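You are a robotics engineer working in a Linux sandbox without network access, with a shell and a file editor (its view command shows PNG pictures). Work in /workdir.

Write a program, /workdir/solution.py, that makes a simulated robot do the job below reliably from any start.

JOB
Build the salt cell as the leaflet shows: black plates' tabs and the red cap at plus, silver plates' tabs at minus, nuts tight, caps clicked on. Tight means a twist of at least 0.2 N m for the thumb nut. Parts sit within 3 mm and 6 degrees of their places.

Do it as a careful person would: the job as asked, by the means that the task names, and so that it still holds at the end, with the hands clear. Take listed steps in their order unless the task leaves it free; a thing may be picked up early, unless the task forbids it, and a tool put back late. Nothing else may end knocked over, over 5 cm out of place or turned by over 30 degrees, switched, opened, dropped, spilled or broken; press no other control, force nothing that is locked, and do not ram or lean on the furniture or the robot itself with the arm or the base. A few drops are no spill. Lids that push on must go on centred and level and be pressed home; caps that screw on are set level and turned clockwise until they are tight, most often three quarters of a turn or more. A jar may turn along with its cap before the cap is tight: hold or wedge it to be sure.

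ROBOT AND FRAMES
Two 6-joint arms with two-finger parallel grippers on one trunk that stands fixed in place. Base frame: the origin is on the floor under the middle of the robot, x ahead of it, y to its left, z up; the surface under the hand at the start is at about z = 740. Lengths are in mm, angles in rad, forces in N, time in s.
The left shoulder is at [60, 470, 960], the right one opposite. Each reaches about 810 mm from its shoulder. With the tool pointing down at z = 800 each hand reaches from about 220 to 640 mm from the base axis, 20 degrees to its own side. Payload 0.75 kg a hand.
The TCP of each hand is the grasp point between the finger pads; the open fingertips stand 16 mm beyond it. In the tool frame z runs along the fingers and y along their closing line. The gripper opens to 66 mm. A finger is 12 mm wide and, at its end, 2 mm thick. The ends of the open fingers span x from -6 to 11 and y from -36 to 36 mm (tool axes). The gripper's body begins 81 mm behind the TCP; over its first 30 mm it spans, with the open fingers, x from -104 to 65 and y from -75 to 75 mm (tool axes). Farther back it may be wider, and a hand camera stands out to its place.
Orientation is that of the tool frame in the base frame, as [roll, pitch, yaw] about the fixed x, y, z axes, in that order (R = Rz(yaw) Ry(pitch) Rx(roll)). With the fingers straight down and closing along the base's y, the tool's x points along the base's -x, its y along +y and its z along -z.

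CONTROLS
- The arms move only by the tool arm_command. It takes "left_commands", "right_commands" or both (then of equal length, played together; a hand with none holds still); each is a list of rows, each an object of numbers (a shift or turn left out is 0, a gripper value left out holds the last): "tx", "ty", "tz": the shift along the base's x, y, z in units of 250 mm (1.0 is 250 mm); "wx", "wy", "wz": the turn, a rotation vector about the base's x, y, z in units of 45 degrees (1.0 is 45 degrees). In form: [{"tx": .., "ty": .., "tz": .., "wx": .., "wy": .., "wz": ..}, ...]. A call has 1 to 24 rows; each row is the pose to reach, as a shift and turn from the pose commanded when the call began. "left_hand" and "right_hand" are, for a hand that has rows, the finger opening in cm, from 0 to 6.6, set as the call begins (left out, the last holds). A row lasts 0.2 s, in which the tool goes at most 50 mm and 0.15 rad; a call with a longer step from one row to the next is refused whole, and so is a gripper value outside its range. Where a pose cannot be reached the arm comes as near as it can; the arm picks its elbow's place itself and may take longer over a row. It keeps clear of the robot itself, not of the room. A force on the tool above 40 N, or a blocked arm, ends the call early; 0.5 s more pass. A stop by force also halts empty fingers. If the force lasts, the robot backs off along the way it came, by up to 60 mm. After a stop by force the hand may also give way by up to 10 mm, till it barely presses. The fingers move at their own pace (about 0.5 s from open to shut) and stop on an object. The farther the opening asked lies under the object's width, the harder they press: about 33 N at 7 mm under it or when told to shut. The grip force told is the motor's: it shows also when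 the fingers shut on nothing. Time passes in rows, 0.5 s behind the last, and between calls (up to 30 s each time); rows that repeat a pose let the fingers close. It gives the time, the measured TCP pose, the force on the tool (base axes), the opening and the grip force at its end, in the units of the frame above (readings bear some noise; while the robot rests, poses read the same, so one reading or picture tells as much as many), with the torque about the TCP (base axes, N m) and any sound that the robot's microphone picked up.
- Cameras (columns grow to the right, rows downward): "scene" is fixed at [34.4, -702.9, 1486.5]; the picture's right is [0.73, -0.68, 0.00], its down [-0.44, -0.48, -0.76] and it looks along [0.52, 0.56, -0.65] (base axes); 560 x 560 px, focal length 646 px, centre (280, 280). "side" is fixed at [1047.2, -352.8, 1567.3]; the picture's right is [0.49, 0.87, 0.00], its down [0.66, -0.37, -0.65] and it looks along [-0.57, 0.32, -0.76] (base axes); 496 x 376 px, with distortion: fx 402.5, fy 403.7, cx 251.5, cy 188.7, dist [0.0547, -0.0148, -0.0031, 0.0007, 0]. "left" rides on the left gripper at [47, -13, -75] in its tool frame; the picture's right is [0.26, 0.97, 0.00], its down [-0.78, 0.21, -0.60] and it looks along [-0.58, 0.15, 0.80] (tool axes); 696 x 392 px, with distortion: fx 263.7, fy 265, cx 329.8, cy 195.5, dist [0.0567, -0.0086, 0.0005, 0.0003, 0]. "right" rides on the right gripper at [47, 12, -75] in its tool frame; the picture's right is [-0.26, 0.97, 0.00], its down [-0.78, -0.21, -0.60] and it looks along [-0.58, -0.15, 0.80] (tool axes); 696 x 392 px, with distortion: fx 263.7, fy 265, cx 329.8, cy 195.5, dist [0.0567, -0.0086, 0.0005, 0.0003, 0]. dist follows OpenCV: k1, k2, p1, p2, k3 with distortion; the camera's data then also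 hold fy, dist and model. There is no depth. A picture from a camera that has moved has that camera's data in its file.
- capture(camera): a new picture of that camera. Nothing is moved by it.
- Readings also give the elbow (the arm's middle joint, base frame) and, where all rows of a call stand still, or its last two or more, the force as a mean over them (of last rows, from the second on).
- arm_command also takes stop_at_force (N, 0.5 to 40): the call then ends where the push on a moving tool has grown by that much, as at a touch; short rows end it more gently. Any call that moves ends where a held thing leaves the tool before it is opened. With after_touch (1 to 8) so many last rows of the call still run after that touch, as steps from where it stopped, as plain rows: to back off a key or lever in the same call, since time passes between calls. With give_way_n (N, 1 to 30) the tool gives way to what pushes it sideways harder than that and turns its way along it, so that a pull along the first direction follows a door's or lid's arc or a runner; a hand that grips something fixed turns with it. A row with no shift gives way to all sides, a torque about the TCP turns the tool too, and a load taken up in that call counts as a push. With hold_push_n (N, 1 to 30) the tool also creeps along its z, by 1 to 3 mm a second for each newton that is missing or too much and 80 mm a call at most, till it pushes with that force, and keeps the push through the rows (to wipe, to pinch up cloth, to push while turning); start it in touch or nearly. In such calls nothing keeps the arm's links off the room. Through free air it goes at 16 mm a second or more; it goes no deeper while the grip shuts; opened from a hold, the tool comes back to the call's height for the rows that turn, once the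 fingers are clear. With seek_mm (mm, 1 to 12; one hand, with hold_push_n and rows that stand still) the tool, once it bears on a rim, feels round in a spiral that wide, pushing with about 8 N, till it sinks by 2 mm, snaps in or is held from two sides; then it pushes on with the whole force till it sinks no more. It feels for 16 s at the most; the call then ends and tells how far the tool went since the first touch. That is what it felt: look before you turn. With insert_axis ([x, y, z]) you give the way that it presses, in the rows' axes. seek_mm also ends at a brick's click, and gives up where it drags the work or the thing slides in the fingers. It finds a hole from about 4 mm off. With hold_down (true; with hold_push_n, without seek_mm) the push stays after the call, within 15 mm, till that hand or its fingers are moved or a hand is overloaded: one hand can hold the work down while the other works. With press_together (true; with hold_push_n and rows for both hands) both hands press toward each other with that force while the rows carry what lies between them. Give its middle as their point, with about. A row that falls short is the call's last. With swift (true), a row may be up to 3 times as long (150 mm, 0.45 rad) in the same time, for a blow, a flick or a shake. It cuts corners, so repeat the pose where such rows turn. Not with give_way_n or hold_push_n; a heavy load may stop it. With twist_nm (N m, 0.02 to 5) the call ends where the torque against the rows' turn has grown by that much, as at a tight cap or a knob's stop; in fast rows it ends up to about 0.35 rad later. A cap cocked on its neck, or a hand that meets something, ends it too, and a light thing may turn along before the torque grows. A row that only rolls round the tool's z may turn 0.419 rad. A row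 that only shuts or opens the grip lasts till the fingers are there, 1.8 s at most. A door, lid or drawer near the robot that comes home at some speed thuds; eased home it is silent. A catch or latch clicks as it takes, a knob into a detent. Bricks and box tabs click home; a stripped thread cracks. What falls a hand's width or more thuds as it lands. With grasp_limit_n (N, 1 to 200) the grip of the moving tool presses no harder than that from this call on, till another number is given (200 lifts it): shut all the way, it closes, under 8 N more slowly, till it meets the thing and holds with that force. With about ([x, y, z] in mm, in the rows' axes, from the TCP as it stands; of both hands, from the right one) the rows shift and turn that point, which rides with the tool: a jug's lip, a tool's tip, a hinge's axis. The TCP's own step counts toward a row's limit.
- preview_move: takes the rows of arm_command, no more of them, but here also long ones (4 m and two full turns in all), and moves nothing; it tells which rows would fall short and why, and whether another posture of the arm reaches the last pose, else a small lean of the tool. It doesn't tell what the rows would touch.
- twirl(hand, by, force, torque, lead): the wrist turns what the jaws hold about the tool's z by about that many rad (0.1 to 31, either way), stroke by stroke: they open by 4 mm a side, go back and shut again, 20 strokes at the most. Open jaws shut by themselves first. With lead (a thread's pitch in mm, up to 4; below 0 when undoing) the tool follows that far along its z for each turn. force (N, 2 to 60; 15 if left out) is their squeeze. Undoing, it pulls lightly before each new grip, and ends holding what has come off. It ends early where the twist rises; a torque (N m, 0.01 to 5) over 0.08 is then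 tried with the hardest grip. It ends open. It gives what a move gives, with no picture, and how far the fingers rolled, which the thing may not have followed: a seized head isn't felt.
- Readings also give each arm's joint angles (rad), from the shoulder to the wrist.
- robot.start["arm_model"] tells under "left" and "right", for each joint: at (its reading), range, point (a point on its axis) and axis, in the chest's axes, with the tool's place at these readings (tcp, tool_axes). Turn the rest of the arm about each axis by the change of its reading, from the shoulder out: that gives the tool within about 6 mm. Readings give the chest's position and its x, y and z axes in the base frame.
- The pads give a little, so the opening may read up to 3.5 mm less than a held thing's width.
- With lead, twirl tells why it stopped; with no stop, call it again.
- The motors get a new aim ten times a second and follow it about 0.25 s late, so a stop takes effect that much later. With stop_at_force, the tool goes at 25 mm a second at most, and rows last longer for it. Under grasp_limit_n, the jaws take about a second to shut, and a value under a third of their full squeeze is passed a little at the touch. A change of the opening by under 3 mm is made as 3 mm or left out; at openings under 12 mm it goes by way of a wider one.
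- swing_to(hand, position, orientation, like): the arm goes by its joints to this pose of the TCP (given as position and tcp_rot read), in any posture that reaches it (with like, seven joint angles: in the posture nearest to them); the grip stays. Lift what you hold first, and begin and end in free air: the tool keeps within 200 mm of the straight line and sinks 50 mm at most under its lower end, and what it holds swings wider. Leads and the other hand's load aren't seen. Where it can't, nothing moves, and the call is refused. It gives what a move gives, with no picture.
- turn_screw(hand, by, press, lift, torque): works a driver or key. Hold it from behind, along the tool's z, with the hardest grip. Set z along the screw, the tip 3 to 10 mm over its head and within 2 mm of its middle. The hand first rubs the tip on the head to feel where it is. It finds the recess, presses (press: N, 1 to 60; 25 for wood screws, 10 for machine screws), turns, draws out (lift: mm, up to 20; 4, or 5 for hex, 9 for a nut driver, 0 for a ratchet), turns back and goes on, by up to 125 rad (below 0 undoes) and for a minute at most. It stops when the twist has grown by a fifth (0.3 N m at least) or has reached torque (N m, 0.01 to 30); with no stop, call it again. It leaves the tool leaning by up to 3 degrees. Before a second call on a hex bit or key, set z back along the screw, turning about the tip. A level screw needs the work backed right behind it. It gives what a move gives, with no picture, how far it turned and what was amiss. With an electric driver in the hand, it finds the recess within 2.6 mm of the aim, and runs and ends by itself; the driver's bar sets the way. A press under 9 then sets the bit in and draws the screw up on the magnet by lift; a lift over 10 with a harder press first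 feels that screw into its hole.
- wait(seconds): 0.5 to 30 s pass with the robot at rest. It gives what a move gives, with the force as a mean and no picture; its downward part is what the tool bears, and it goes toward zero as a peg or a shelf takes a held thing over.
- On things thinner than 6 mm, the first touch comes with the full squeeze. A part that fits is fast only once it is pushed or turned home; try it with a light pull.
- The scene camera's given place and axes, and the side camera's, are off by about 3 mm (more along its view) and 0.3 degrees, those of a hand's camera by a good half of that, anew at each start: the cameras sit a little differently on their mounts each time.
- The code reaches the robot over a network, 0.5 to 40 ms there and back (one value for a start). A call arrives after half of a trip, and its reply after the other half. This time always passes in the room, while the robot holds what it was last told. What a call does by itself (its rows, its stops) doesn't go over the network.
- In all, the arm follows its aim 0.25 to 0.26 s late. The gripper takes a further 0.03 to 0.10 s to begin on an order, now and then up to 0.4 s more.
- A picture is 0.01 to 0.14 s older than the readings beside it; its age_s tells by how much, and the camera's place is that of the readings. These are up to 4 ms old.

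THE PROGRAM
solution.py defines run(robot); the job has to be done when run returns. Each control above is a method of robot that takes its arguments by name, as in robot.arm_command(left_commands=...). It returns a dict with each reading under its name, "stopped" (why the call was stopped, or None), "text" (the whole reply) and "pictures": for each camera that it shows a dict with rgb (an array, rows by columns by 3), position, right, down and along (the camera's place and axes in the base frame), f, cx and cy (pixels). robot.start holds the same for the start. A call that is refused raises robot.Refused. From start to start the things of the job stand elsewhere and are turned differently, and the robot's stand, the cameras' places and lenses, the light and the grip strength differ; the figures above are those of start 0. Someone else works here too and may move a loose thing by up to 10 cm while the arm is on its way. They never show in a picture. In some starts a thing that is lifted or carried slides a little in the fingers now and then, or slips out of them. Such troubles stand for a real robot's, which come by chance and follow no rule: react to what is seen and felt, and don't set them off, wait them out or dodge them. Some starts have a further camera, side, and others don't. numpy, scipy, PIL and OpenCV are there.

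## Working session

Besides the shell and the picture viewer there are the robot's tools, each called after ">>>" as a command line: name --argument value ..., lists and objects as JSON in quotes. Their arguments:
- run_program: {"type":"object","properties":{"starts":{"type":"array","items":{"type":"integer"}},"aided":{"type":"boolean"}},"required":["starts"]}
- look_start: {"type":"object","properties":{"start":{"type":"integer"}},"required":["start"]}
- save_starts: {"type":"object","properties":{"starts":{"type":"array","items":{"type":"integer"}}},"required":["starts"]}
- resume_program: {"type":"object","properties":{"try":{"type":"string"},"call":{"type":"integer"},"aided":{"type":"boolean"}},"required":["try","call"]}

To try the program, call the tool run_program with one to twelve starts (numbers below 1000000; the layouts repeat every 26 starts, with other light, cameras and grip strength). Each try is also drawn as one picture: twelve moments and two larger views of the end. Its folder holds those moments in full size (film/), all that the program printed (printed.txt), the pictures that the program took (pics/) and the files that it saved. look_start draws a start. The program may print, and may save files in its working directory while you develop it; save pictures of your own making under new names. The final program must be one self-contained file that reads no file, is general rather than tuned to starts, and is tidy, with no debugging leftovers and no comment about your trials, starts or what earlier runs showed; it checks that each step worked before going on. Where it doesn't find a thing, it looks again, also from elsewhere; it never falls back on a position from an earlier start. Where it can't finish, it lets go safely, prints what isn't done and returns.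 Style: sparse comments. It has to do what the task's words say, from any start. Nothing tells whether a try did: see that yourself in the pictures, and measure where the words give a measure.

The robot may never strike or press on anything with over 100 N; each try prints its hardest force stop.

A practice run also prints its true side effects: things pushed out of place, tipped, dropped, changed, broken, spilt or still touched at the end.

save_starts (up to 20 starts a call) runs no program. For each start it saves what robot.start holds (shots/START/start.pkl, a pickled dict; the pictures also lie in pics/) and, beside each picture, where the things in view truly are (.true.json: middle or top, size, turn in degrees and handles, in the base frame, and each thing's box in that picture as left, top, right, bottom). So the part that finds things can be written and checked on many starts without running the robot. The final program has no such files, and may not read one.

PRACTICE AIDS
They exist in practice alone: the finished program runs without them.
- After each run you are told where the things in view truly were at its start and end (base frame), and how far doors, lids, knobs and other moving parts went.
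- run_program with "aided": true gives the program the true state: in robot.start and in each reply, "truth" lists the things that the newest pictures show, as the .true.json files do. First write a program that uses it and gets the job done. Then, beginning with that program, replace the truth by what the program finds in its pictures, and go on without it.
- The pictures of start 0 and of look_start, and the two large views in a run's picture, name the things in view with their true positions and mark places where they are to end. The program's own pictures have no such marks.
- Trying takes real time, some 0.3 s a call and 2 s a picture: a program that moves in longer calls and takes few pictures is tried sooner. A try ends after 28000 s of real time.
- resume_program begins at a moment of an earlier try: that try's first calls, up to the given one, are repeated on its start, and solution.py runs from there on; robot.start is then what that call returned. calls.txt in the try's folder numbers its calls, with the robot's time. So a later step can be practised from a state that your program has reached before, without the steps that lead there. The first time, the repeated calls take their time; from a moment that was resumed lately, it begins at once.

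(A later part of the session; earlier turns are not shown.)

```bash
cd /workdir/dev; cat src/f_find.py src/g_plan.py
```

```text
# ---------------------------------------------------------------- finding things

REACH = 745
ODD = 2.3
PROOF = 0.85  # the share of a part's edges that has to show; less for one that has fallen among others
SHADOW = 0.41  # a shadow may have the black cap's edges, so its colour's score may fall only this far short of that share
STEP = 1.5
GRID = np.stack(np.meshgrid(np.arange(140, 880, STEP), np.arange(-820, 720, STEP), [TABLE], indexing='ij'), -1)[:, :, 0]
WITHIN_REACH = (np.hypot(GRID[..., 0] - 60, abs(GRID[..., 1]) - 470) < REACH) & (GRID[..., 0] > 215)
SPOTS = GRID[::14, ::14][WITHIN_REACH[::14, ::14]]
Find = namedtuple('Find', 'share pose')


@cache
def stencils(kind, yaw):
    """For each height of a kind's main colour: a filter that rewards its face and punishes what lies around it."""
    faces = [s for s in SHAPES[kind] if s.material == SHAPES[kind][0].material and s.edges]
    if 'cap' in kind:
        faces = [box('jet', (-CAP_RADIUS, CAP_RADIUS), (-CAP_LENGTH / 2, CAP_LENGTH / 2), (0, CAP_RADIUS))]
    half = int(max(norm(np.maximum(abs(s.lo), abs(s.hi))[:2]) for s in faces) / STEP) + 6
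    spots = np.stack(np.meshgrid(*[np.arange(-half, half + 1) * STEP] * 2, [0], indexing='ij'), -1)[:, :, 0] @ rot_z(yaw)
    gaps = [s.distance(spots + s.middle * UP) for s in faces]
    outside = np.min(gaps, 0)
    filters = []
    for top in sorted({s.hi[2] for s in faces}):
        gap = np.min([g for g, s in zip(gaps, faces) if s.hi[2] == top], 0)
        face, around = gap < 0, (outside > 1) & (gap < 7)
        hole = np.any([norm(spots[..., :2] - (x, y), axis=-1) < r - 0.5 for x, y, r in faces[0].holes] or [gap > 999], 0)
        face &= ~hole
        weights = face / face.sum() - around / around.sum()
        if kind in ROUND:
            weights = (weights + face / face.sum() - hole / hole.sum()) / 2
        filters.append((top, weights.astype(np.float32)))
    return filters


def candidates(view, kind, level):
    """Scores and poses at which the picture's colours look like this kind, the best first."""
    features = colour_features(view.image)
    yaws = [0] if kind in ROUND else np.arange(0, 180 if kind == 'bar' or 'cap' in kind else 360, 7.5) * DEG
    rows, columns = np.nonzero(norm(GRID - view.camera[:3, 3], axis=-1) < 520)
    window = np.s_[rows.min():rows.max(), columns.min():columns.max()]
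    grid, maps, scores = GRID[window], {}, []
    for top, _ in stencils(kind, 0):
        pixels = view.pixels(grid + (level - TABLE + top) * UP)
        seen = view.sample(features, pixels)
        like = seen @ [-1, 1, 1] if kind == 'ring' else np.exp(-strangeness(seen, SHAPES[kind][0].material) ** 2 / 8)
        maps[top] = (like * view.visible(pixels)).astype(np.float32)
    for yaw in yaws:
        scores.append(np.mean([cv2.filter2D(maps[top], -1, weights) for top, weights in stencils(kind, yaw)], 0))
    best, turn = np.max(scores, 0) * (WITHIN_REACH[window] & view.covers(grid)), np.argmax(scores, 0)
    peaks = np.argwhere((best == cv2.dilate(best, np.ones((11, 11)))) & (best > 0.22))
    peaks = sorted(map(tuple, peaks), key=lambda peak: -best[peak])
    return [(best[peak], resting(kind, *grid[peak][:2], yaws[turn[peak]], level)) for peak in peaks]


def in_rack(view, kind, pose):
    beside = [(side * (SHAPES[kind][0].hi[0] + gap), y, -4) for side in SIDES for gap in (4, 9) for y in range(-40, 41, 10)]
    return kind in RACKED and view.oddness(carry(pose, beside), 'wood') < 2.5


def settled(view, kind, pose, things):
    """Slides a find along the line of sight, down onto the first of these things or the table."""
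    main = SHAPES[kind][0]
    middle, level = carry(pose, main.middle), TABLE + RACK_TOP * (kind in RACKED)
    ray = middle - view.camera[:3, 3]
    shifts = np.outer(np.arange(TABLE + ROD_TOP, TABLE - 0.1, -0.5) - level, ray / ray[2])
    feet = middle * [1, 1, 0] + (level - 0.3) * UP + np.outer(np.linspace(-55, 55, 23) * (kind in RACKED), pose[:3, 1])
    borne = feet[0, 2] + shifts[:, 2] < TABLE
    for thing in things:
        local = carry(inv(thing.pose), feet + shifts[:, None])
        borne |= np.any([solid.distance(local) < 0 for solid in thing.solids], (0, 2))
    return shifted(pose, shifts[borne.argmax()])


def flip(kind):
    return frame(CAP_LENGTH * UP, rot_y(np.pi)) if 'cap' in kind else frame(R=rot_z(np.pi))


def faces_wrong_way(view, cap):
    """Whether a cap shows a dark hole in place of its crown, or none in place of its mouth."""
    facing = unit(view.camera[:3, 3] - cap.place) @ cap.pose[:3, 2]
    circle = np.array([rot_z(a)[0] for a in np.arange(12) * 30 * DEG])
    middles = np.array([(x, y, CAP_LENGTH * (facing > 0)) for x, y in product(np.arange(-3.5, 3.6, 0.5), repeat=2)])[:, None]
    hole, rim = (view.sample(view.image, view.pixels(carry(cap.pose, middles + radius * circle))).mean(-1) for radius in (1.5, 4.6))
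    shade = np.min(hole.mean(1) / np.percentile(rim, 15, axis=1))
    LOG('mouth', cap.kind, round(facing, 2), round(shade, 2))
    return shade < 0.64 if facing > 0.5 else shade > 0.85 and facing < -0.5


def try_way(view, kind, pose, others, play):
    """The share of a thing's edges that are found near a pose, and where they put it."""
    whole = len(view.model_edges([(SHAPES[kind], pose)], masked=False)[0])
    pose, sought, found = view.fit_alone(SHAPES[kind], pose, lying(kind, 2, 4) + play, others)
    return Find(found / max(sought, 0.95 * whole, 12), pose)


def try_out(view, kind, pose, others, play):
    ways = [pose, pose @ flip(kind)][:1 if kind in (*ROUND, 'bar') else 2]
    return max((try_way(view, kind, way, others, play) for way in ways), key=lambda find: find.share)


def clearance(things, points):
    """How far each point lies beside the nearest of these things."""
    gaps = np.full(np.shape(points)[:-1], 99.0)
    for thing in things:
        middle = carry(thing.pose, (thing.low + thing.high) / 2)
        local = carry(inv(thing.pose), np.multiply(points, [1, 1, 0]) + middle * UP)
        gaps = np.minimum(gaps, box('wood', *zip(thing.low, thing.high)).distance(local))
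    return gaps


class Scout:
    """Finds the things, and with them the arms' errors."""

    def __init__(self, robot):
        self.robot, self.world = robot, World()
        self.hands = [Hand(robot, self.world, side) for side in ('right', 'left')]
        self.active, self.chance = self.hands[0], np.random.default_rng(0)
        self.interest = np.ones(len(SPOTS))  # how much another look at each spot is worth
        self.patience = np.ones(len(SPOTS))  # how much a doubtful find there adds to that
        self.proof = PROOF
        self.at_work = False

    def nearest(self, spot):
        return min(self.hands, key=lambda hand: norm(spot - hand.shoulder))

    def engage(self, hand):
        for other in self.hands:
            if other is not hand:
                other.park()
        self.active = hand
        return hand

    def missing(self, kind):
        return (1 if kind == 'cell' else PARTS[kind].count) - sum(thing.kind == kind for thing in self.world.things)

    def detect(self, hand, view, kind):
        """Adds the parts of a kind that show. One that has gone astray may lie on other things, a long one askew."""
        world, main = self.world, SHAPES[kind][0]
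        play = spread([0, 0, 2.5], [3, 3, 0]) * (self.at_work and kind in RACKED)
        for score, pose in candidates(view, kind, TABLE + RACK_TOP * (kind in RACKED))[:4 + 2 * PARTS[kind].count]:
            odd = view.oddness(carry(pose, np.linspace(main.lo, main.hi, 22)[3:-3]), main.material)
            bases = [thing for thing in world.things if thing.kind == 'jig' or self.at_work and thing.kind != kind]
            others = [thing for thing in world.things if thing not in bases]
            if self.at_work or not in_rack(view, kind, pose):
                pose = settled(view, kind, pose, bases)
            if kind == 'nut' and norm(carry(world.cell.pose, JIG_BOLTS) - pose[:3, 3], axis=1).min() < 20:
                continue
            if self.missing(kind) and clearance(others, pose[:3, 3]) > main.hi[0] - 4 and odd < ODD:
                near = [thing for thing in world.things if clearance([thing], pose[:3, 3]) < 90]
                share, pose = try_out(view, kind, pose, near, play)
                DETECT(kind, score, share, pose, odd)
                if share > self.proof and (kind != 'black cap' or score > self.proof - SHADOW):
                    world.discover(kind, pose, lying(kind, 2.5, 2.5) + play, hand.camera)
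                elif score > 0.42 or share > 0.6:
                    self.follow_up(pose, main.hi[1] + 25)

    def find_cell(self, hand, view):
        world = self.world
        for score, pose in candidates(view, 'cell', TABLE)[:2]:
            world.add('cell', pose, lying('cell', 0.5, 0.2), world.discover('jig', pose, lying('jig', 6, 4), hand.camera))
            if world.observe(hand.camera, view, 0.8, 4):
                return
            world.things.clear()
            self.follow_up(pose, 120)

    def follow_up(self, pose, radius):
        around = norm(SPOTS - pose[:3, 3], axis=1) < radius
        self.interest += around * self.patience * 150 / max(around.sum(), 1)
        self.patience[around] *= 0.5

    def scan(self, vantage, kinds, least=0.55, tries=1):
        """Looks from a vantage, drops what isn't there and adds what is new. Tells whether known things fitted."""
        hand, world = vantage.hand, self.world
        self.engage(hand)
        hand.travel(vantage.pose, 66)
        view = hand.capture()
        self.interest *= np.where(view.covers(SPOTS), 0.3, 1)
        if not world.cell:
            return self.find_cell(hand, view)
        fitted = world.observe(hand.camera, view, least, tries)
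        SCAN(self, hand, view, fitted)
        if fitted or tries == 1:
            for thing in world.things[2:]:
                if thing.kind in kinds and thing.carrier is None and thing.sought > 15 and thing.match < 0.3:
                    world.things.remove(thing)
            for kind in filter(self.missing, PARTS):
                self.detect(hand, view, kind)
        return fitted

    def search(self, kinds, views=25):
        """Looks about, from the most promising vantage each time, till none of these kinds is missing."""
        for number in range(views):
            if not any(map(self.missing, kinds)):
                return
            self.proof = PROOF - 0.01 * min(number, 10) * self.at_work
            options = []
            for spot in self.chance.choice(SPOTS, 14, p=self.interest ** 2 / (self.interest ** 2).sum()):
                for hand, roll in product({self.nearest(spot), self.nearest(spot + self.active.shoulder * [0, 0.3, 0])}, (0, -1.4, 1.4, -2.6, 2.6)):
                    cost, _, pose = hand.vantage(spot, roll)
                    gain = self.interest[hand.sample_view.covers(SPOTS, pose @ hand.camera.seat)].sum() + 1e-9
                    effort = 1 + cost / 8 + abs(hand.solve(pose) - hand.q).max() / 8 + (hand is not self.active)
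                    options.append(Vantage(effort / gain, hand, pose))
            with suppress(Trouble):
                self.scan(min(options, key=cost_of), kinds)

    def need(self, kind):
        """The loose things of a kind, which are sought if none is known."""
        if not self.world.loose(kind):
            self.interest += 0.05
            self.search([kind])
        if not self.world.loose(kind):
            raise Trouble(f'no {kind} is to be found')
        return self.world.loose(kind)

    def survey(self):
        self.interest = np.exp(-abs(SPOTS[:, 1]) / 200) * SPOTS[:, 0]
        self.search(['cell'])
        if not self.world.cell:
            raise Trouble('the cell is not to be found')
        self.interest = np.exp(-(SPOTS[:, 1] / 700) ** 2)
        for hand in self.hands:
            fits = 0
            for roll in (1.3, 0, 2.6, 0.7, 2.0, -1.0):
                if fits < 3:
                    vantage = hand.vantage(self.world.cell.place + [0, 20, 0], -roll * np.sign(hand.shoulder[1]))
                    fits += self.scan(vantage, PARTS, 0.75, 15)
            if fits < 2:
                raise Trouble(f'the {hand.side} camera does not make out the cell')
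        self.search(PARTS)
        self.add_racks()
        self.at_work = True

    def add_racks(self):
        """A rack lies under each row of three."""
        racked = [thing for thing in self.world.things if thing.kind in RACKED and thing.place[2] > TABLE + 5]
        while racked:
            row = [thing for thing in racked if norm(thing.place - racked[0].place) < 2.3 * RACK_PITCH]
            middle = np.mean([thing.place for thing in row], 0)
            self.world.add('rack', frame((*middle[:2], TABLE), row[0].pose[:3, :3]), lying('rack', 1, 1))
            racked = [thing for thing in racked if thing not in row]


# ---------------------------------------------------------------- choosing grips

PAD = np.concatenate([np.linspace(a, b, 150) for a, b in (
    ((-17.8, 0, -30), (-2.7, 0, 16.4)), ((-2.7, 0, 16.4), (9.3, 0, 16.4)), ((9.3, 0, 16.4), (17.2, 0, -30)))])
TILTS = {np.pi: (12, 20, 28, 35, 39, 42), 0: (0, 12, 22, 30, 36, 41, 45, 49)}  # with the camera on top, and underneath
Grip = namedtuple('Grip', 'cost seat tilt exact')
Leg = namedtuple('Leg', 'cost hand part turn seat berth', defaults=[None] * 5)


def twins(kind, pose):
    """The turns about the upright that leave a part as it is."""
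    step = PARTS[kind].symmetry if abs(pose[2, 2]) > 0.7 else 360
    return [frame(R=rot_z(a * DEG)) for a in range(0, 360, step)]


@cache
def grips(kind, level):
    """The ways to hold a kind that rests at this height: pinched along its x, with the tool leaning along its y.

    Only with the camera on top is the view good enough for exact work. A long part reaches farther when it is held
    near its end, and a plate also when the tool cants to one side. A cap can be carried by its ends, too.
    """
    facts, rest = PARTS[kind], resting(kind, 0, 0, 0, level)
    sides = (1,) if len(twins(kind, rest)) > 1 else (-1, 1, 0, 2) if 'cap' in kind else (1, -1)
    ends = (1, 1.17, 1.55, 0.3) if facts.spot[1] else (1,)
    shallow, found = 'plate' in kind and level == TABLE, []
    for side, end, roll in product(sides, ends, TILTS):
        spot = carry(rest, np.multiply(facts.spot, [1, side * end, 1]))
        for tilt, cant in product(TILTS[roll], (0, -4.5, 4.5)):
            if cant and not ('plate' in kind and tilt > 35 and not shallow):
                continue
            R = rot_y(cant * DEG) @ pointing(side * np.pi / 2, tilt * DEG, roll)
            bite = min(facts.bite + abs(R[2, 1]) * facts.width / 2, max(spot[2] - TABLE - 0.3, 3.5))
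            middle = PAD[np.nonzero(np.diff(PAD @ R[2] < (PAD @ R[2]).min() + bite))[0]].mean(0)
            cost = ((tilt - (10 if shallow else 33)) / 20) ** 2 + max(2 * (end - 1), 8 * (1 - end)) + 2 * bool(cant) + (side not in SIDES)
            exact = (roll > 0) != ('cap' in kind) and not shallow and side in SIDES and end >= 1
            found.append(Grip(cost, inv(frame(spot - R @ middle, R)) @ rest, tilt, exact))
    return sorted(found, key=cost_of)


class Approach:
    """Tool poses to come down on from `rise` above. What they cost is worked out in full only when asked for.

    At a high cost, the fingertips may come to rest on something up to `short` above their goal.
    """

    def __init__(self, hand, poses, opening, rise, spare, short=0):
        self.hand, self.opening, self.spare, self.short = hand, opening, spare, short
        self.columns = [[shifted(pose, h * UP) for h in np.linspace(0, rise, int(rise / 30) + 2)] for pose in poses]
        self.costs = np.array([hand.strain(pose) for pose in poses])
        self.rolls = np.array([hand.solve(pose)[5] for pose in poses])
        self.settled = np.zeros(len(poses), bool)

    def settle(self, index):
        if not self.settled[index]:
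            column = self.columns[index]
            gap = self.hand.room(column, self.opening, spare=self.spare).min()
            if -self.short < gap < 1:
                gap = self.hand.room([shifted(pose, self.short * UP) for pose in column], self.opening, spare=self.spare).min()
                self.costs[index] += 15
            self.costs[index] = max(self.costs[index], self.hand.strain(column[-1]) - 2, np.inf if gap < 1 else 0)
            self.costs[index] += (max(8 - gap, 0) / 3) ** 2 + 3 * self.hand.nears_leaflet(column, self.opening)
            self.costs[index] += self.hand.dislike(column[0])
            self.settled[index] = True
        return self.costs[index]


class Errand:
    """Taking a kind of part to one of several berths."""

    def __init__(self, kind, berths, rise=HOVER, spare=(), exact=False):
        self.kind, self.berths, self.rise, self.spare, self.exact = kind, berths, rise, list(spare), exact
        self.endings = {}

    def leg(self, hands, part, pose=None, spare=()):
        """The cheapest way to do it in one go, from where the part lies or from `pose`."""
        pose, short = (part.pose, 5) if pose is None else (pose, 0)
        turns, opening = twins(self.kind, pose), PARTS[self.kind].opening
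        level = max(round(carry(pose, part.corners)[:, 2].min()), TABLE)
        best = Leg(np.inf)
        for hand in hands:
            if max(norm((place[:3, 3] - hand.shoulder)[:2]) for place in (pose, self.berths[0])) > REACH + 50:
                continue
            for grip in grips(self.kind, level):
                if grip.cost >= best.cost or self.exact and not grip.exact:
                    continue
                key = hand, grip.seat.round(3).tobytes()
                if key not in self.endings:
                    poses = [berth @ inv(grip.seat) for berth in self.berths]
                    self.endings[key] = Approach(hand, poses, opening, self.rise, self.spare + [part])
                end = self.endings[key]
                if grip.cost + end.costs.min() >= best.cost:
                    continue
                start = Approach(hand, [pose @ turn @ inv(grip.seat) for turn in turns], opening, HOVER, [part, *spare], short)
                winding = 0.3 * abs(start.rolls[:, None] - end.rolls) + 0.1 * abs(start.rolls[:, None] - hand.q[5])
                while True:
                    costs = grip.cost + start.costs[:, None] + end.costs + winding
                    i, j = np.unravel_index(costs.argmin(), costs.shape)
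                    if costs[i, j] >= best.cost:
                        break
                    if start.settled[i] and end.settled[j]:
                        best = Leg(costs[i, j], hand, part, turns[i], grip.seat, self.berths[j])
                    start.settle(i)
                    end.settle(j)
        return best


def free_places(hands, part, obstacles, movable=()):
    """Some well spread poses for a part on the table within these hands' reach, the most promising first.

    The first hand is the one that takes the part from there.
    """
    turns = twins(part.kind, resting(part.kind, 0, 0, 0, TABLE))
    poses = np.array([resting(part.kind, x, y, yaw * DEG, TABLE) for x in range(270, 520, 20)
                      for y in range(-560, 400, 20) for yaw in range(0, 360 // len(turns), 15)])
    costs = norm(poses[:, :3, 3] - part.place, axis=1) / 500
    for hand, tilt in zip(hands, (39, 20)):
        seat = next(grip.seat for grip in grips(part.kind, TABLE + 10) if grip.tilt == tilt)
        wrists = np.array([carry(turn @ inv(seat), -HAND * UP) for turn in turns])
        wrists = wrists @ poses[:, :3, :3].transpose(0, 2, 1) + poses[:, None, :3, 3]
        stretch = np.maximum(abs(norm(wrists - hand.shoulder, axis=-1) - 400) - 110, 0) / 35
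        costs += (stretch ** 2 + (np.maximum(PLINTH.hi[0] + 40 - wrists[..., 0], 0) / 12) ** 2).min(1)
    poses, costs = poses[costs < 25], costs[costs < 25]
    rim = shell(*zip(part.low, part.high), 16) @ poses[:, :3, :3].transpose(0, 2, 1) + poses[:, None, :3, 3]
    gaps = clearance(obstacles, rim).min(1)
    costs += np.where(gaps < 10, np.inf, (np.maximum(45 - gaps, 0) / 22) ** 2)
    costs += [len(in_the_way(pose, movable)) for pose in poses]
    places = []
    while len(places) < 30 and (costs < np.inf).any():
        places.append(poses[costs.argmin()])
        costs[norm((poses - places[-1])[:, :3, [0, 3]] * [90, 1], axis=(1, 2)) < 38] = np.inf
    return places


def in_the_way(site, parts):
    """The parts that lie where a plate is to be passed on, or where the hand comes down behind it."""
    return [part for part in parts
            if SHAPES['site'][0].distance((part.place - site[:3, 3]) @ site[:3, :3] * [1, 1, 0]) < part.high[0] + 3]
```

```bash
cd /workdir/dev; cat src/h_task.py
```

```text
# ---------------------------------------------------------------- handling parts

FAIR = 5  # for a leg that costs less than this, no better one is sought
Relay = namedtuple('Relay', 'cost part place', defaults=[None] * 2)
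Choice = namedtuple('Choice', 'cost what')


class Fitter(Scout):
    """Picks parts up and puts them down."""

    def __init__(self, robot):
        super().__init__(robot)
        self.site = []  # the room that is kept free around the bar while plates are passed on

    def reach_for(self, leg):
        """Brings the open fingers down around a part, after a look at it."""
        hand, part = leg.hand, leg.part

        def over(height):
            return shifted(part.pose @ leg.turn @ inv(leg.seat), height * UP)

        hand.travel(over(HOVER), PARTS[part.kind].opening)
        for _ in range(3):
            view = hand.look()
            if part.match < 0.5:
                raise Lost(part, 'is not where it was')
            if 'cap' in part.kind and faces_wrong_way(view, part):
                self.world.put(part, part.pose @ flip(part.kind), lying(part.kind, 2, 4))
                raise Trouble(f'the {part.kind} lies the other way round')
            if norm(twist_between(hand.pose, over(HOVER))[:2]) < 6:
                break
            hand.go(over(HOVER))
        hand.move([hand.solve(over(height)) for height in (22, 14, 9, 5, 1)], touch=True)
        short = (hand.pose - over(0))[2, 3]
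        if short > 1.7:
            hand.move([hand.solve(over(1 - 0.6 * min(short, 6)))], touch=True)
        LOG('down', round(short, 1), twist_between(over(0), hand.pose)[:3])
        if norm((hand.pose - over(0))[:3, 3]) > 6:
            hand.go(over(HOVER))
            raise Trouble(f'the hand does not get down to the {part.kind}')

    def pick(self, leg):
        hand, part, facts = self.engage(leg.hand), leg.part, PARTS[leg.part.kind]
        with hand.trying(part.pose @ leg.turn @ inv(leg.seat)):
            self.reach_for(leg)
            hand.grip(0)
            if abs(hand.opening - facts.width) > 4:
                hand.grip(facts.opening)
                hand.go(shifted(hand.pose, HOVER * UP))
                raise Lost(part, 'was missed')
        seat = inv(hand.pose) @ part.pose @ leg.turn
        across = abs(leg.seat[1, :3]).argmax()
        R = rot_of(np.cross(seat[:3, across], leg.seat[:3, across])) @ seat[:3, :3]
        spot = carry(inv(leg.seat), [0, 0, 12])
        spot[across] = (part.low + part.high)[across] / 2
        self.world.put(part, hand.pose @ frame(carry(seat, spot) * [1, 0, 1] - R @ spot, R),
                       spread(1, np.multiply(1.5, facts.play)), hand)
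        hand.go(shifted(hand.pose, HOVER * UP), step=16)

    def release(self, hand, rest, doubt, carrier=None):
        part = hand.load
        hand.grip(PARTS[part.kind].opening)
        self.world.put(part, rest, doubt, carrier)

    def set_down(self, leg):
        hand, part = leg.hand, leg.part

        def over(height):
            return shifted(leg.berth @ inv(part.seat), height * UP)

        hand.travel(over(HOVER))
        hand.look()
        hand.move([hand.solve(over(height)) for height in (22, 14, 9, 5, 2)], touch=True)
        slip = twist_between(leg.berth, part.pose) * [1, 1, 0, 0, 0, 1]
        self.release(hand, twisted(leg.berth, slip), lying(part.kind, 2.0, 2.0))
        hand.go(shifted(hand.pose, HOVER * UP), step=16)
        hand.look()

    def shift(self, part, place, spare=()):
        berths = [place @ turn for turn in twins(part.kind, place)]
        leg = Errand(part.kind, berths, spare=spare).leg(self.hands, part)
        if leg.cost < np.inf:
            self.pick(leg)
            self.set_down(leg)
        return leg.cost < np.inf

    def obstacles(self, *but):
        return [thing for thing in self.world.things + self.site if thing not in but]

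    def clear_away(self, part):
        """Moves a part to a free place nearby."""
        places = free_places([self.nearest(part.place)], part, self.obstacles(part))
        if not any(self.shift(part, place) for place in places[:8]):
            self.drag(part)

    def drag(self, part):
        """Sets one fingertip into the hole of a part that is beyond a pinch, and draws it nearer."""
        hand = self.engage(self.nearest(part.place))
        tips = np.array([(x, side * 34.1, 16) for x in FINGER_TIP[:2, 0] for side in SIDES])
        holes = [(x, y, 0) for x, y, _ in part.solids[0].holes] or [part.high * UP / 2]
        hole = min(holes, key=lambda hole: norm(carry(part.pose, hole) - hand.shoulder))
        top = carry(part.pose, part.corners)[:, 2].max()
        rim, obstacles = shell(*zip(part.low, part.high), 8), [thing for thing in self.obstacles(part) if thing.kind != 'rack']

        def over(R, height, by=0):
            hook = carry(part.pose, hole) * [1, 1, 0] + top * UP
            return frame(hook + by + height * UP - R @ tips[np.argmin(tips @ R[2])], R)

        def drawn(by):
            """A long part swings about its far end."""
            if len(holes) == 1:
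                return shifted(part.pose, by)
            hook, pivot = carry(part.pose, np.outer([1, -1.3], hole))
            return frame(hook + by, rot_z(heading(hook + by - pivot) - heading(hook - pivot))) @ shifted(part.pose, -hook)

        turns = [pointing(heading(part.place - hand.shoulder) + aside * DEG, tilt * DEG, roll * DEG)
                 for aside, tilt, roll in product(range(-30, 36, 5), range(32, 60, 3), range(10, 360, 20))]
        starts = Approach(hand, [over(R, -2) for R in turns], 66, 20, [part])
        for index in np.argsort(starts.costs)[:600]:
            starts.settle(index)
        ways = [50 * rot_z(a * DEG)[0] for a in range(0, 360, 15)] if len(holes) == 1 else np.outer((-22, 22), part.pose[:3, 0])
        best = Choice(np.inf, None)
        for way in ways:
            gain = norm(part.place - hand.shoulder) - norm(part.place + way - hand.shoulder)
            gaps = [clearance(obstacles, carry(drawn(way * share), rim)).min() for share in (0, 0.5, 1)]
            if (gain > 5 or gaps[0] < 10) and gaps[1] > min(gaps[0], 9) and gaps[2] > 9:
                for index in np.argsort(np.where(starts.settled, starts.costs, np.inf))[:10]:
                    later = Approach(hand, [over(turns[index], -2, way * k / 4) for k in (1, 2, 3, 4)], 66, 20, [part])
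                    cost = starts.settle(index) + max(map(later.settle, range(4))) - gain / 10 - min(gaps[2], 40) / 10
                    best = min(best, Choice(cost, (turns[index], way)), key=cost_of)
        if best.cost == np.inf:
            raise Lost(part, 'is out of reach')
        R, way = best.what
        LOG('drag', way, best.cost, hand.solve(over(R, 0)), hand.room([over(R, -2, way * k) for k in (0, .5, 1)], 66, spare=[part]))
        with hand.trying(over(R, -2)):
            hand.travel(over(R, 20), 66)
            hand.look()
            if part.sought > 15 and part.match < 0.5:
                raise Lost(part, 'is not where it was')
        hand.move([hand.solve(over(R, height)) for height in (14, 9, 5, 2, -1, -4)], touch=True)
        hand.move([hand.solve(over(R, -4, way * share)) for share in np.linspace(0, 1, 12)[1:]], touch=True)
        moved = (hand.pose - over(R, 0))[:3, 3] * [1, 1, 0]
        hand.go(shifted(hand.pose, 22 * UP), step=8)
        self.world.put(part, drawn(moved), lying(part.kind, 4, 5))
        hand.look()
        LOG('dragged', moved, part.match)
        if part.match < 0.5:
            raise Lost(part, 'did not come along')

    def relay(self, errand, part):
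        """The best place to set a part down on its way. A plate, hard to pinch on the table, is laid on the bar."""
        small = [thing for kind in SMALL for thing in self.world.loose(kind)] * ('plate' in part.kind)
        spare = small + self.need('bar') if 'plate' in part.kind else []
        if 'plate' in part.kind:
            bar = spare[-1]
            places = [bar.pose @ turn for turn in twins('bar', bar.pose) if bar.place[2] < TABLE + 5]
            places += free_places(self.hands, part, self.obstacles(*spare, *self.site), small)
            places = [shifted(place, bar.high * UP) for place in places]
        else:
            hands = [self.nearest(errand.berths[0][:3, 3]), self.nearest(part.place)]
            places = free_places(hands, part, self.obstacles(part))
        found = []
        for place in places:
            cost = errand.leg(self.hands, part, place, spare).cost + len(in_the_way(place, small))
            if cost < np.inf:
                berths = [place @ turn for turn in twins(part.kind, place)]
                cost += Errand(part.kind, berths, spare=spare).leg(self.hands, part).cost
            if cost < np.inf:
                if 'plate' in part.kind:
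                    cost += 4 * (not self.bar_under(place)) + 8 * len(self.on_bar(part, place))
                found.append(Relay(cost, part, place))
                if len(found) > 7 or found[-1].cost < FAIR:
                    break
        return min(found, key=cost_of, default=Relay(np.inf))

    def bar_under(self, place):
        bar, = self.world.loose('bar')
        return norm(bar.place + bar.high * UP - place[:3, 3]) < 8 and abs(bar.pose[:3, 0] @ place[:3, 0]) > 0.99

    def on_bar(self, part, place):
        """The plates that have to come off the bar before it can bear this one at a place."""
        bar, = self.world.loose('bar')
        spine = carry(bar.pose, np.outer(np.linspace(-1, 1, 9), bar.high * [0, 1, 0]))
        return [other for kind in PLATES for other in self.world.loose(kind) if other.place[2] > bar.place[2]
                and clearance([other], spine).min() < 8 and not (other is part and self.bar_under(place))]

    def pass_on(self, part, place):
        bar = self.world.loose('bar') * ('plate' in part.kind)
        if bar:
            self.site = [Thing('site', place)]
            small = [thing for kind in SMALL for thing in self.world.loose(kind)]
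            for other in self.on_bar(part, place) + in_the_way(place, small):
                self.clear_away(other)
            if not self.bar_under(place) and not self.shift(bar[0], shifted(place, -bar[0].high * UP)):
                raise Lost(bar[0], 'cannot be laid under the plate')
            place = shifted(place, (bar[0].place - place[:3, 3]) * [1, 1, 0])
        if not self.shift(part, place, bar):
            raise Lost(part, 'cannot be passed on')

    def fetch(self, errand):
        """Gets a part into a grip that suits the errand, by way of the table if need be."""
        for number in range(4):
            parts = sorted(self.need(errand.kind), key=lambda part: norm(part.place - self.hands[0].shoulder))
            direct, relay = Leg(np.inf), Relay(np.inf)
            for part in parts:
                if direct.cost > FAIR:
                    direct = min(direct, errand.leg(self.hands, part), key=cost_of)
            for part in parts:
                if direct.cost > FAIR and relay.cost == np.inf:
                    relay = self.relay(errand, part)
            if direct.cost < relay.cost + 2 + 5 * number:
                self.pick(direct)
                return direct
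            if relay.cost < np.inf:
                self.pass_on(relay.part, relay.place)
            else:
                self.drag(parts[0])
        raise Trouble(f'no way was found to take a {errand.kind}')

    def put_aside(self, hand):
        part = hand.load
        for place in free_places([hand], part, self.obstacles(part)):
            berths = [place @ turn for turn in twins(part.kind, place)]
            ending = Approach(hand, [berth @ inv(part.seat) for berth in berths], PARTS[part.kind].opening, HOVER, [part])
            best = ending.costs.argmin()
            if ending.settle(best) < 12:
                return self.set_down(Leg(0, hand, part, berth=berths[best]))
        raise Trouble(f'there is no place for the {part.kind}')

    def recover(self, trouble):
        """Empties the hand and looks for what has gone astray."""
        if isinstance(trouble, Lost) and trouble.part in self.world.things:
            self.world.things.remove(trouble.part)
            self.interest = np.exp(-norm(SPOTS - trouble.part.place, axis=1) / 90)
            self.patience[:] = 1
            self.search([trouble.part.kind], 12)
        elif self.active.load:
            self.put_aside(self.active)

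    def persist(self, action, *arguments):
        """Does something, and begins it anew after a trouble."""
        trouble = None
        for _ in range(12):
            try:
                if trouble:
                    self.recover(trouble)
                return action(*arguments)
            except Trouble as new:
                LOG('TROUBLE', new)
                trouble = new
        raise trouble
```

```bash
cd /workdir/dev; cat src/i_build.py; cat devlib.py devrun.py xh2.py xf.py xp.py
```

```text
# ---------------------------------------------------------------- the job

NOSE = 2 * DEG  # a plate comes down with its near hole first
STACK_TOP = BOSS_TOP + 50
NUT_TURNS, PITCH = 5.5, 1.0
TIGHT, PIECES = 0.2, 6
LOOSE_FITS = RACKED + ('ring',)
BEHIND = box('wood', (0, 300), (-100, 145), (-20, 20))


def steps():
    """The leaflet's steps: each part's kind and its place in the cell's frame."""
    layers, level = [], BOSS_TOP
    for kind in ('black plate', 'silver plate') * 2:
        layers += [(kind, (0, 0, level))] + [('ring', (0, side * ROD_Y, level + 2)) for side in (1, -1)]
        level += 10
    layers += [('black plate', (0, 0, level)), ('bar', (0, 0, level + 2))]
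    layers += [('nut', (0, side * ROD_Y, STACK_TOP)) for side in (1, -1)]
    return layers + [('red cap', (POST_X, POST_Y, HEAD_TOP)), ('black cap', (-POST_X, POST_Y, HEAD_TOP))]


class Builder(Fitter):
    def errand(self, kind, place, top):
        cell = self.world.cell
        berths = [cell.pose @ frame(place) @ turn for turn in twins(kind, frame())]
        below = [thing for thing in self.world.things if thing.carrier is cell and thing.kind in LOOSE_FITS]
        return Errand(kind, berths, top - place[2] + 25, below * (kind in LOOSE_FITS), exact=True)

    def thread(self, leg, berth, top):
        """Pokes at the tips till the held part's holes take them. Gives the tool's pose for a height over the tips."""
        hand, part, cell = leg.hand, leg.part, self.world.cell
        holes = np.array([(x, y, 0) for x, y, _ in part.solids[0].holes] or [0 * UP])
        tips = carry(berth, holes) * [1, 1, 0] + top * UP
        aside = np.zeros(3)

        def over(height, nose=0.0):
            lean = frame(holes[0], rot_x(nose * (len(holes) > 1))) @ frame(-holes[0])
            return cell.pose @ shifted(berth, aside + (top - berth[2, 3] + height) * UP) @ lean @ inv(part.seat)

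        def offsets():
            return carry(inv(cell.pose) @ part.pose, holes) - tips

        hand.travel(over(22, NOSE))
        hand.look()
        for attempt in range(12):
            if attempt % 4 == 0:
                hand.go(over(10, NOSE), step=13)
                hand.look()
            hand.move([hand.solve(over(height, NOSE)) for height in (11, 7, 4, 1, -2, -5, -8)[attempt % 4 == 0:]], touch=True)
            felt = offsets()
            self.world.blur(cell, lying('cell', 0.3, 0.1))
            hand.look()
            seen = offsets()
            LOG('poke', attempt, felt.ravel(), seen.ravel(), aside[:2], round(part.match, 2))
            miss, tried = seen[:, :2].mean(0), aside[:2].copy()
            if np.all(seen[:, 2] < [-3.7, -1.8][:len(holes)]) and np.all(norm(seen[:, :2], axis=1) < 3):
                if part.kind not in LOOSE_FITS:
                    return over
                aside[:2] = miss
                hand.go(over(seen[0, 2] - 9, NOSE), step=4, touch=True)
                LOG('on', offsets().ravel())
                if offsets()[0, 2] < seen[0, 2] - 4.5:
                    return over
            aside[:2] = tried - 0.4 * np.clip(miss, -3, 3)
            hand.go(over(8, NOSE), step=10)
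        if 'cap' in part.kind:
            part.seat = part.seat @ flip(part.kind)
        raise Trouble(f'the {part.kind} does not go on')

    def lower(self, hand, over, level):
        """Lowers a part along the rods in short stages, as far as it will go."""
        def height():
            return hand.load.place[2] - self.world.cell.place[2] - ROD_TOP

        floor = level + 2 - ROD_TOP
        for _ in range(5):
            before = height()
            if before > floor + 4:
                hand.go(over(max(before - 18, floor)), step=9, touch=True)
                LOG('low', carry(inv(self.world.cell.pose), hand.load.place))
                if height() > max(before - 5, floor + 4):
                    hand.look()

    def confirm(self, hand, part):
        """Whether a part shows in its place, from here or from above."""
        for roll in (None, 0, -1.3, 1.3):
            if roll is not None:
                hand.travel(hand.vantage(part.place, roll, 200).pose, 66)
            hand.look()
            LOG('confirm', part.kind, part.sought, round(part.match, 2), part.seat[:3, 3])
            if part.match > 0.55:
                return True
        return False

    def lay(self, kind, place):
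        top = POST_TOP if 'cap' in kind else ROD_TOP
        leg = self.fetch(self.errand(kind, place, top))
        hand, part, cell = leg.hand, leg.part, self.world.cell
        berth = inv(cell.pose) @ leg.berth
        try:
            with hand.trying(leg.berth @ inv(leg.seat)):
                over = self.thread(leg, berth, top)
            if kind in LOOSE_FITS:
                self.lower(hand, over, place[2])
        except Lost:
            if norm(carry(inv(cell.pose), part.place)[:2] - place[:2]) > 5:
                raise
        clear = shifted(hand.pose, (cell.place[2] + top + 15 - part.place[2]) * UP)
        rest = shifted(berth, {'nut': NUT_TURNS * PITCH, 'red cap': 1, 'black cap': 1}.get(kind, 0) * UP)
        self.release(hand, cell.pose @ rest, spread([0.5, 0.5, 0.4], [0.1, 0.1, 0.4]), cell)
        self.world.blur(cell, lying('cell', 0.3, 0.1))
        hand.go(clear)
        if not self.confirm(hand, part):
            raise Lost(part, 'is not in its place')
        return leg

    def come_down(self, hand, pose, opening):
        """Brings a hand down to a tool pose that is given in the cell's frame."""
        cell = self.world.cell
        self.engage(hand).travel(shifted(cell.pose @ pose, 25 * UP), opening)
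        hand.look()
        hand.go(cell.pose @ pose, step=7, touch=opening == 0)

    def let_go(self, hand, opening):
        hand.follow([hand.q], opening, pause=2, touch=True)
        hand.go(shifted(hand.pose, 25 * UP))
        self.world.blur(self.world.cell, lying('cell', 0.3, 0.1))
        hand.look()

    def over_crown(self, cap):
        """The best hand, and tool pose in the cell's frame, to set the shut fingertips on a cap."""
        cell, best = self.world.cell, Vantage(np.inf, None, None)
        crown, edges = carry(cap.pose, (CAP_LENGTH - 1) * UP), FINGER_TIP[:2] * [1, 0, 1]
        for hand in self.hands:
            turns = [pointing(heading(crown - hand.shoulder) + aside * DEG, tilt * DEG, roll)
                     for aside, tilt, roll in product((0, -20, 20), range(10, 70, 5), TILTS)]
            poses = [frame(crown - R @ edges[np.argmin(edges @ R[2])], R) for R in turns]
            approach = Approach(hand, poses, 0, 25, [cap])
            for index, pose in enumerate(poses):
                cost = approach.settle(index) + 3 * (1 + pose[2, 2])
                best = min(best, Vantage(cost, hand, inv(cell.pose) @ pose), key=cost_of)
        return best

    def snap_on(self, leg):
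        """Pushes a cap straight down, harder each time, till it clicks: on its crown, or else in a pinch."""
        cap, opening = leg.part, PARTS[leg.part.kind].opening
        pinch = Vantage(0, leg.hand, cap.seat @ inv(leg.seat))
        for pinching in (False, True):
            cost, hand, pose = pinch if pinching else self.over_crown(cap)
            if cost == np.inf or self.clicked():
                continue
            LOG('cap', hand.side, cost, np.arccos(-pose[2, 2]) / DEG, pose[2, 0])
            with hand.trying(self.world.cell.pose @ pose):
                self.come_down(hand, pose, opening * pinching)
                hand.grip(0)
                rest, lever, stopped = hand.aim, forward(hand.q)[1][2], None
                for force in range(5, 38, 4):
                    if not stopped and not self.clicked():
                        stopped = hand.send([rest - force * lever / hand.STIFFNESS] * 3)
                        LOG('press', force, FORCE(hand), hand.heard, (hand.tool(hand.joints(hand.reply)) - self.world.cell.pose @ pose)[:3, 3])
                hand.arrive(stopped or hand.send([rest] * 2))
                self.world.blur(cap, spread([0, 0, 1], 0))
                self.let_go(hand, opening)
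                LOG('snapped', cap.seat[:3, 3], cap.match)
        if not self.clicked():
            raise Trouble(f'the {cap.kind} has not clicked')

    def clicked(self):
        return any('snap' in hand.heard for hand in self.hands)

    def sweep(self, nut, hand):
        """The longest arc of tool poses, in the cell's frame, on which a hand can turn a nut clockwise."""
        cell = self.world.cell
        axis, best = cell.pose @ frame((*nut.seat[:2, 3], STACK_TOP + 2)), []
        for grip in grips('nut', TABLE + STACK_TOP):
            poses = [axis @ frame(R=rot_z(-a * DEG)) @ inv(grip.seat) for a in range(0, 540, 3)]
            arc = []
            for pose, gap in zip(poses, hand.room(poses, PARTS['nut'].opening, spare=[nut])):
                if gap < 3 or hand.strain(pose) > 5 or hand.nears_leaflet([pose], 66):
                    arc = []
                elif arc and abs(hand.solve(pose) - hand.solve(arc[-1])).max() > 0.15:
                    arc = [pose]
                else:
                    arc = arc + [pose]
                if len(best) < len(arc) <= 55:
                    best = arc
        return inv(cell.pose) @ np.reshape(best, (-1, 4, 4))

    def stroke(self, hand, poses):
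        """Turns the shut fingers along tool poses and brings them back open. Gives the twist after each piece of the way.

        A stop ends the stroke early. Pads that cam off the nut count as a twist beyond measure for the rest of it.
        """
        path, twists = [hand.solve(self.world.cell.pose @ pose) for pose in poses], []
        for piece in np.array_split(path[1:], PIECES):
            stopped = hand.follow(piece, 0, pause=0 if twists else 3, touch=True)
            empty = 'left the tool' in (stopped or '') or hand.opening < PARTS['nut'].width - 5
            if stopped or empty:
                self.let_go(hand, PARTS['nut'].opening)
                self.persist(self.come_down, hand, poses[0], PARTS['nut'].opening)
                return twists + [np.inf] * (PIECES - len(twists)) * bool(twists and empty)
            twists.append(-hand.pose[:3, 2] @ hand.reply[hand.side + '_ft_torque'] / abs(hand.pose[2, 2]))
        hand.follow(path[-2::-1], 36, pause=2)
        return twists

    def tighten(self, nut):
        """Turns a nut till the twist has stood well above that of its free run. The pads slip before the thread is at risk.

        A stretched arm feels only part of the twist, so less of it will do once the nut has long been down.
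        """
        hand, arc = max(((hand, self.sweep(nut, hand)) for hand in self.hands), key=lambda pair: len(pair[1]))
        if len(arc) < 11:
            raise Trouble('there is no room to turn the nut')
        share, free, excess, turns_down = (len(arc) - 1) * 3 / 360, [], 0, 0
        marks = np.linspace(0, len(arc) - 1, max(int(len(arc) / 2.5) + 2, PIECES + 1))
        poses = [twisted(arc[int(k)], k % 1 * twist_between(arc[int(k)], arc[int(np.ceil(k))])) for k in marks]
        self.persist(self.come_down, hand, poses[0], PARTS['nut'].opening)
        for number in range(int(2.5 * NUT_TURNS / share)):
            twists = self.stroke(hand, poses)
            if len(free) > 2 and nut.seat[2, 3] < STACK_TOP + 2 * PITCH:
                rises = np.minimum(twists - np.median(free, 0)[:len(twists)], 2 * TIGHT)
                excess = max(excess + np.sum(rises - TIGHT / (2 if turns_down < 2.5 else 5)) / PIECES, 0)
                LOG('stroke', number, rises, len(twists), round(excess, 2), nut.seat[2, 3].round(1), round(nut.match, 2), TRUTH(self, nut))
            else:
                LOG('free', number, np.array(twists), nut.seat[2, 3].round(1))
            if excess > 1.5 * TIGHT:
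                return self.let_go(hand, PARTS['nut'].opening)
            if not excess and turns_down < 1.5 and np.isfinite(twists).sum() == PIECES:
                free.append(twists)
            turns_down += share * (nut.seat[2, 3] < STACK_TOP + PITCH / 2)
            nut.seat[2, 3] = max(nut.seat[2, 3] - share * PITCH, STACK_TOP - 0.5)
            if number % 3 == 0:
                self.world.blur(nut, spread([0, 0, 0.4], 0))
                self.world.blur(self.world.cell, lying('cell', 0.3, 0.1))
                hand.look()
        self.let_go(hand, PARTS['nut'].opening)
        raise Trouble('the nut does not get tight')

    def clear_behind(self):
        """Brings forward the small parts that the stack would hide from the hands."""
        for _ in range(12):
            small = [part for kind in SMALL for part in self.world.loose(kind)]
            hidden = [part for part in small if BEHIND.distance(carry(inv(self.world.cell.pose), part.place)) < 0]
            if hidden:
                self.clear_away(min(hidden, key=lambda part: norm(part.place - self.nearest(part.place).shoulder)))

    def fit(self, kind, place):
        for hand in self.hands:
            hand.heard = ''
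        leg = self.persist(self.lay, kind, place)
        if kind == 'nut':
            self.tighten(leg.part)
        elif 'cap' in kind:
            self.persist(self.snap_on, leg)

    def withdraw(self):
        """Puts down what is held and takes the hands out of the way."""
        with suppress(Trouble):
            if self.active.load:
                self.put_aside(self.active)
        for hand in self.hands:
            with suppress(Trouble):
                hand.park()


def run(robot):
    builder, left = Builder(robot), steps()
    try:
        builder.persist(builder.survey)
        with suppress(Trouble):
            builder.persist(builder.clear_behind)
        while left:
            builder.fit(*left[0])
            left.pop(0)
    except Trouble as trouble:
        print(f'Stopped, since {trouble}. Not done: ' + ', '.join(kind for kind, _ in left))
    builder.withdraw()

import pickle, time
np.set_printoptions(precision=2,suppress=True,linewidth=170)
KIND={'anode plate':'black plate','cathode plate':'silver plate','clamp bar':'bar','spacer ring':'ring','thumb nut':'nut'}
def tpose(t):
    y=t['yaw']*DEG;c=np.array(t['centre'],float);c[2]=t['foot_top_z'][0]
    if 'plate' in t['name']:
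        R=rot_z(y+np.pi/2);return frame(c-R[:,1]*10.9,R)
    return frame(c,rot_z(y-np.pi/2))
def draw(v,bodies,s=1.5,box=None):
    im=cv2.resize((v.rgb*np.where(v.free>0,1,.7)[...,None]).astype(np.uint8),None,fx=s,fy=s,interpolation=cv2.INTER_CUBIC)
    pts,px,n,g,m,o=v.model_edges(bodies)
    if len(px):
        off,w=v.picture_edges(px,n,m,np.full(len(px),3.));ok=(w*np.exp(-.5*off**2)).max(1)>.2
        for p,k in zip(px,ok): cv2.circle(im,tuple(np.round((p+.5)*s-.5).astype(int)),1,(0,255,0) if k else (255,0,255),-1)
    if box is not None: im=im[int(box[1]*s):int(box[3]*s),int(box[0]*s):int(box[2]*s)]
    return im
def bodies_of(w): return [(t.solids,t.pose) for t in w.things]
def tw(t): return np.r_[t[:3],t[3:]/DEG]
def LOG(*a): print('   ',*a)
DETS=[]
def DETECT(kind,score,share,pose,odd=0): DETS.append((kind,score,share,pose,odd))
def SCAN(*a): pass
def SNAP(*a): pass

class Spy:
    def __init__(s,rb): s.rb=rb;s.start=rb.start;s.Refused=rb.Refused;s.log=[];s.n=0;s.truth=None
    def arm_command(s,**k):
        r=s.rb.arm_command(**k);s.n+=1;s.last=r
        if r['stopped']: print('  STOP',s.n,r['stopped'])
        for key in r:
            if 'reach' in key or 'sound' in key or 'heard' in key or 'micro' in key: print('  ',s.n,key,r[key])
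        return r
    def capture(s,camera):
        r=s.rb.capture(camera=camera);s.n+=1;s.pic=r['pictures'][camera];s.truth=r.get('truth');return r
    def __getattr__(s,k): return getattr(s.rb,k)
NPIC=[0]
def snap(v,w,tag,s=1.5):
    NPIC[0]+=1
    cv2.imwrite('d%03d_%s.jpg'%(NPIC[0],tag),draw(v,bodies_of(w),s)[...,::-1],[1,92])
SNAP=snap
def raw(rb,cam,tag):
    NPIC[0]+=1;p=rb.capture(camera=cam)['pictures'][cam]
    cv2.imwrite('d%03d_%s.png'%(NPIC[0],tag),np.asarray(p['rgb'])[...,::-1]);return p
def keep(name,w,*more):
    A=[m for m in w.members if isinstance(m,Arm)];R=[a.robot for a in A]
    for a in A: v=a.sample_view;a.lens=(*v.focal,*v.centre,v.lens)
    st=dict(doubt=w.doubt,members=[{k:(getattr(v,'side',getattr(v,'kind',None)) if k=='carrier' else {kk:vv for kk,vv in v.items() if kk not in('truth','pictures')} if k=='reply' else v) for k,v in m.__dict__.items() if k not in('robot','world','camera','solids','sample_view')} for m in w.members],things=[w.members.index(t) for t in w.things],more=more)
    pickle.dump(st,open(name+'.pkl','wb'))
def restore(path,rb):
    st=pickle.load(open(path,'rb'));w=World();w.doubt=st['doubt'];arms={}
    for d in st['members']:
        if 'side' in d:
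            m=Hand.__new__(Hand);m.__dict__.update(d);m.robot,m.world,m.heard,m.shunned=rb,w,'',[];m.whites=d.get('whites') or [d['white']]*3;m.white=np.mean(m.whites,0);m.unsure=.5;arms[m.side]=m
        else:
            m=Thing(d['kind'],d['seat']);m.slots=d['slots'];m.carrier=d['carrier']
        w.members.append(m)
    for m in w.members:
        if isinstance(m,Thing):
            m.carrier=arms.get(m.carrier) if m.carrier not in('cell','jig') else [t for t in w.members if getattr(t,'kind','')==m.carrier][-1]
            if m.kind in arms: arms[m.kind].camera=m
    w.things=[w.members[i] for i in st['things']]
    for a in arms.values():
        if a.side+'_joint angles' in rb.start: a.reply=rb.start;a.arrive()
        a.sample_view=View(dict(zip(('f','fy','cx','cy','dist'),a.lens),rgb=np.zeros((392,696,3))),a.camera.pose,a.camera.seat,66) if hasattr(a,'lens') else None
    return w,arms
def resume(path,rb):
    w,arms=restore(path,rb);b=Builder.__new__(Builder);b.robot,b.world,b.hands,b.site=rb,w,[arms['right'],arms['left']],[]
    b.active=b.hands[0];b.chance=np.random.default_rng(0);b.interest=np.ones(len(SPOTS));b.patience=np.ones(len(SPOTS));b.at_work=True;b.proof=PROOF;return b

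def near(w,kind,xy): return min((t for t in w.things if t.kind==kind),key=lambda t:norm(t.place[:2]-xy))
def pinch(R,height,clear=0.3):
    up=R.T@UP;tips=np.array([[-1.7,0,16.4],[8.5,0,16.4]]);low=tips[np.argmin(tips@up)]
    return low+up*(height-clear)
def F(a): return np.array(a.reply[a.side+'_contact_force'])
def servo(a,goal,tol=.6,n=6,tag='',look=True):
    for i in range(n):
        if look: v=a.look()
        G=goal();e=twist_between(a.pose,G);print('  ',tag,i,tw(e),F(a))
        if norm(e[:2])<tol and abs(e[2])<2: break
        a.follow([a.solve(G)])
    return v if look else None
def truth_of(rb,name,xy):
    ts=[t for t in rb.truth or [] if name in t['name']]
    if ts: t=min(ts,key=lambda t:norm(np.array(t['centre'][:2])-xy));return {k:t[k] for k in t if k not in('box','name','size')}
def FORCE(a): return F(a)
def TRUTH(b,t):
    x=truth_of(b.robot,'nut',t.place[:2]);return x and x['yaw']
_run=run
def run(robot):
    global LOG
    rb=Spy(robot);out=open('log.txt','w');B=[];t0=time.time()
    def LOG(*a):
        print('%4d %4.0f p%d'%(rb.n,getattr(rb,'last',{'t':0})['t'],NPIC[0]),*a,file=out,flush=True)
        if a[0]=='TROUBLE': print(rb.n,*a)
    ob=World.observe;cp=Arm.capture;last=[None]
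    def capture(h):
        if last[0]: snap(*last[0],'v',1)
        v=cp(h);last[0]=(v,h.world);return v
    def observe(w,c,v,*a):
        r=ob(w,c,v,*a);last[0]=None
        if getattr(v,'done',0): NPIC[0]-=1
        v.done=1;snap(v,w,'v',1);return r
    World.observe=observe;Arm.capture=capture
    pk=Fitter.pick
    def pick(b,leg):
        P=leg.part.pose@leg.turn@inv(leg.seat)
        LOG('PICK',leg.hand.side,leg.part.kind,leg.part.place.round(),'->',leg.berth[:3,3].round(),'cost %.1f tilt %.0f %s'%(leg.cost,np.arccos(-P[2,2])/DEG,'top' if P[2,0]>.01 else 'under'))
        pk(b,leg);LOG('held',leg.hand.opening,tw(twist_between(leg.seat,leg.part.seat)))
    Fitter.pick=pick
    sv=Scout.survey
    def survey(b):
        sv(b);B.append(b);keep('cal',b.world);LOG('survey',b.world.cell.place,[k for k in PARTS if b.missing(k)])
    Scout.survey=survey
    ps=Fitter.recover
    def recover(b,t): keep('tr%d'%rb.n,b.world);ps(b,t)
    Fitter.recover=recover
    global DETECT
    def DETECT(kind,score,share,pose,odd=0):
        if share>.6: LOG('det',kind,'%.2f %.2f'%(score,share),pose[:3,3].round())
    _run(rb)
    print('real %.0f cpu %.0f pics %d'%(time.time()-t0,time.process_time(),NPIC[0]))
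def steps():
    return [(k,(0,0,BOSS_TOP+2*i)) for i,k in enumerate(['black plate','silver plate']*2+['black plate','bar'])]
RNG=[];DROPS=[];CUR=[0]
_tv=Hand.travel
def _travel(h,goal,opening=None):
    part=h.load
    if not RNG: RNG.append(np.random.default_rng(int(abs(h.robot.start['left_position'][0]*10+h.world.hands_seed))))
    r=RNG[0]
    if part and part.kind in RACKED and DROPS.count(CUR[0])<1+CUR[0]%2 and r.random()<.6:
        path=h.route(goal,h.opening) or []
        for _ in range(12):
            k=int(len(path)*.5*r.random()**2);T=h.tool(path[k]) if k else h.pose
            T=twisted(T,np.r_[r.normal(0,14,2),0,0,0,r.normal(0,.4)]);c=carry(T@part.seat,part.corners)
            if clearance([h.world.cell],c).min()>10 and c[:,2].min()<860 and h.strain(T)<8 and h.room([T],h.opening,part)[0]>8:
                DROPS.append(CUR[0]);h.follow(path[:k]+[h.solve(T)]);LOG('DROP',part.kind,part.place.round(),round(heading(part.pose[:3,1])/DEG))
                h.grip(h.opening+8);h.grip(0);h.move([h.q]);break
    _tv(h,goal,opening)
_fit=Builder.fit
def fit(b,kind,place):
    _fit(b,kind,place);CUR[0]+=1
Builder.fit=fit;Hand.travel=_travel
World.hands_seed=0
_wi=Scout.survey
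def _survey(b):
    _wi(b);RNG[:]=[np.random.default_rng(int(sum(abs(t.place).sum() for t in b.world.things)))]
Scout.survey=_survey
Builder.clear_behind=lambda b:None
```

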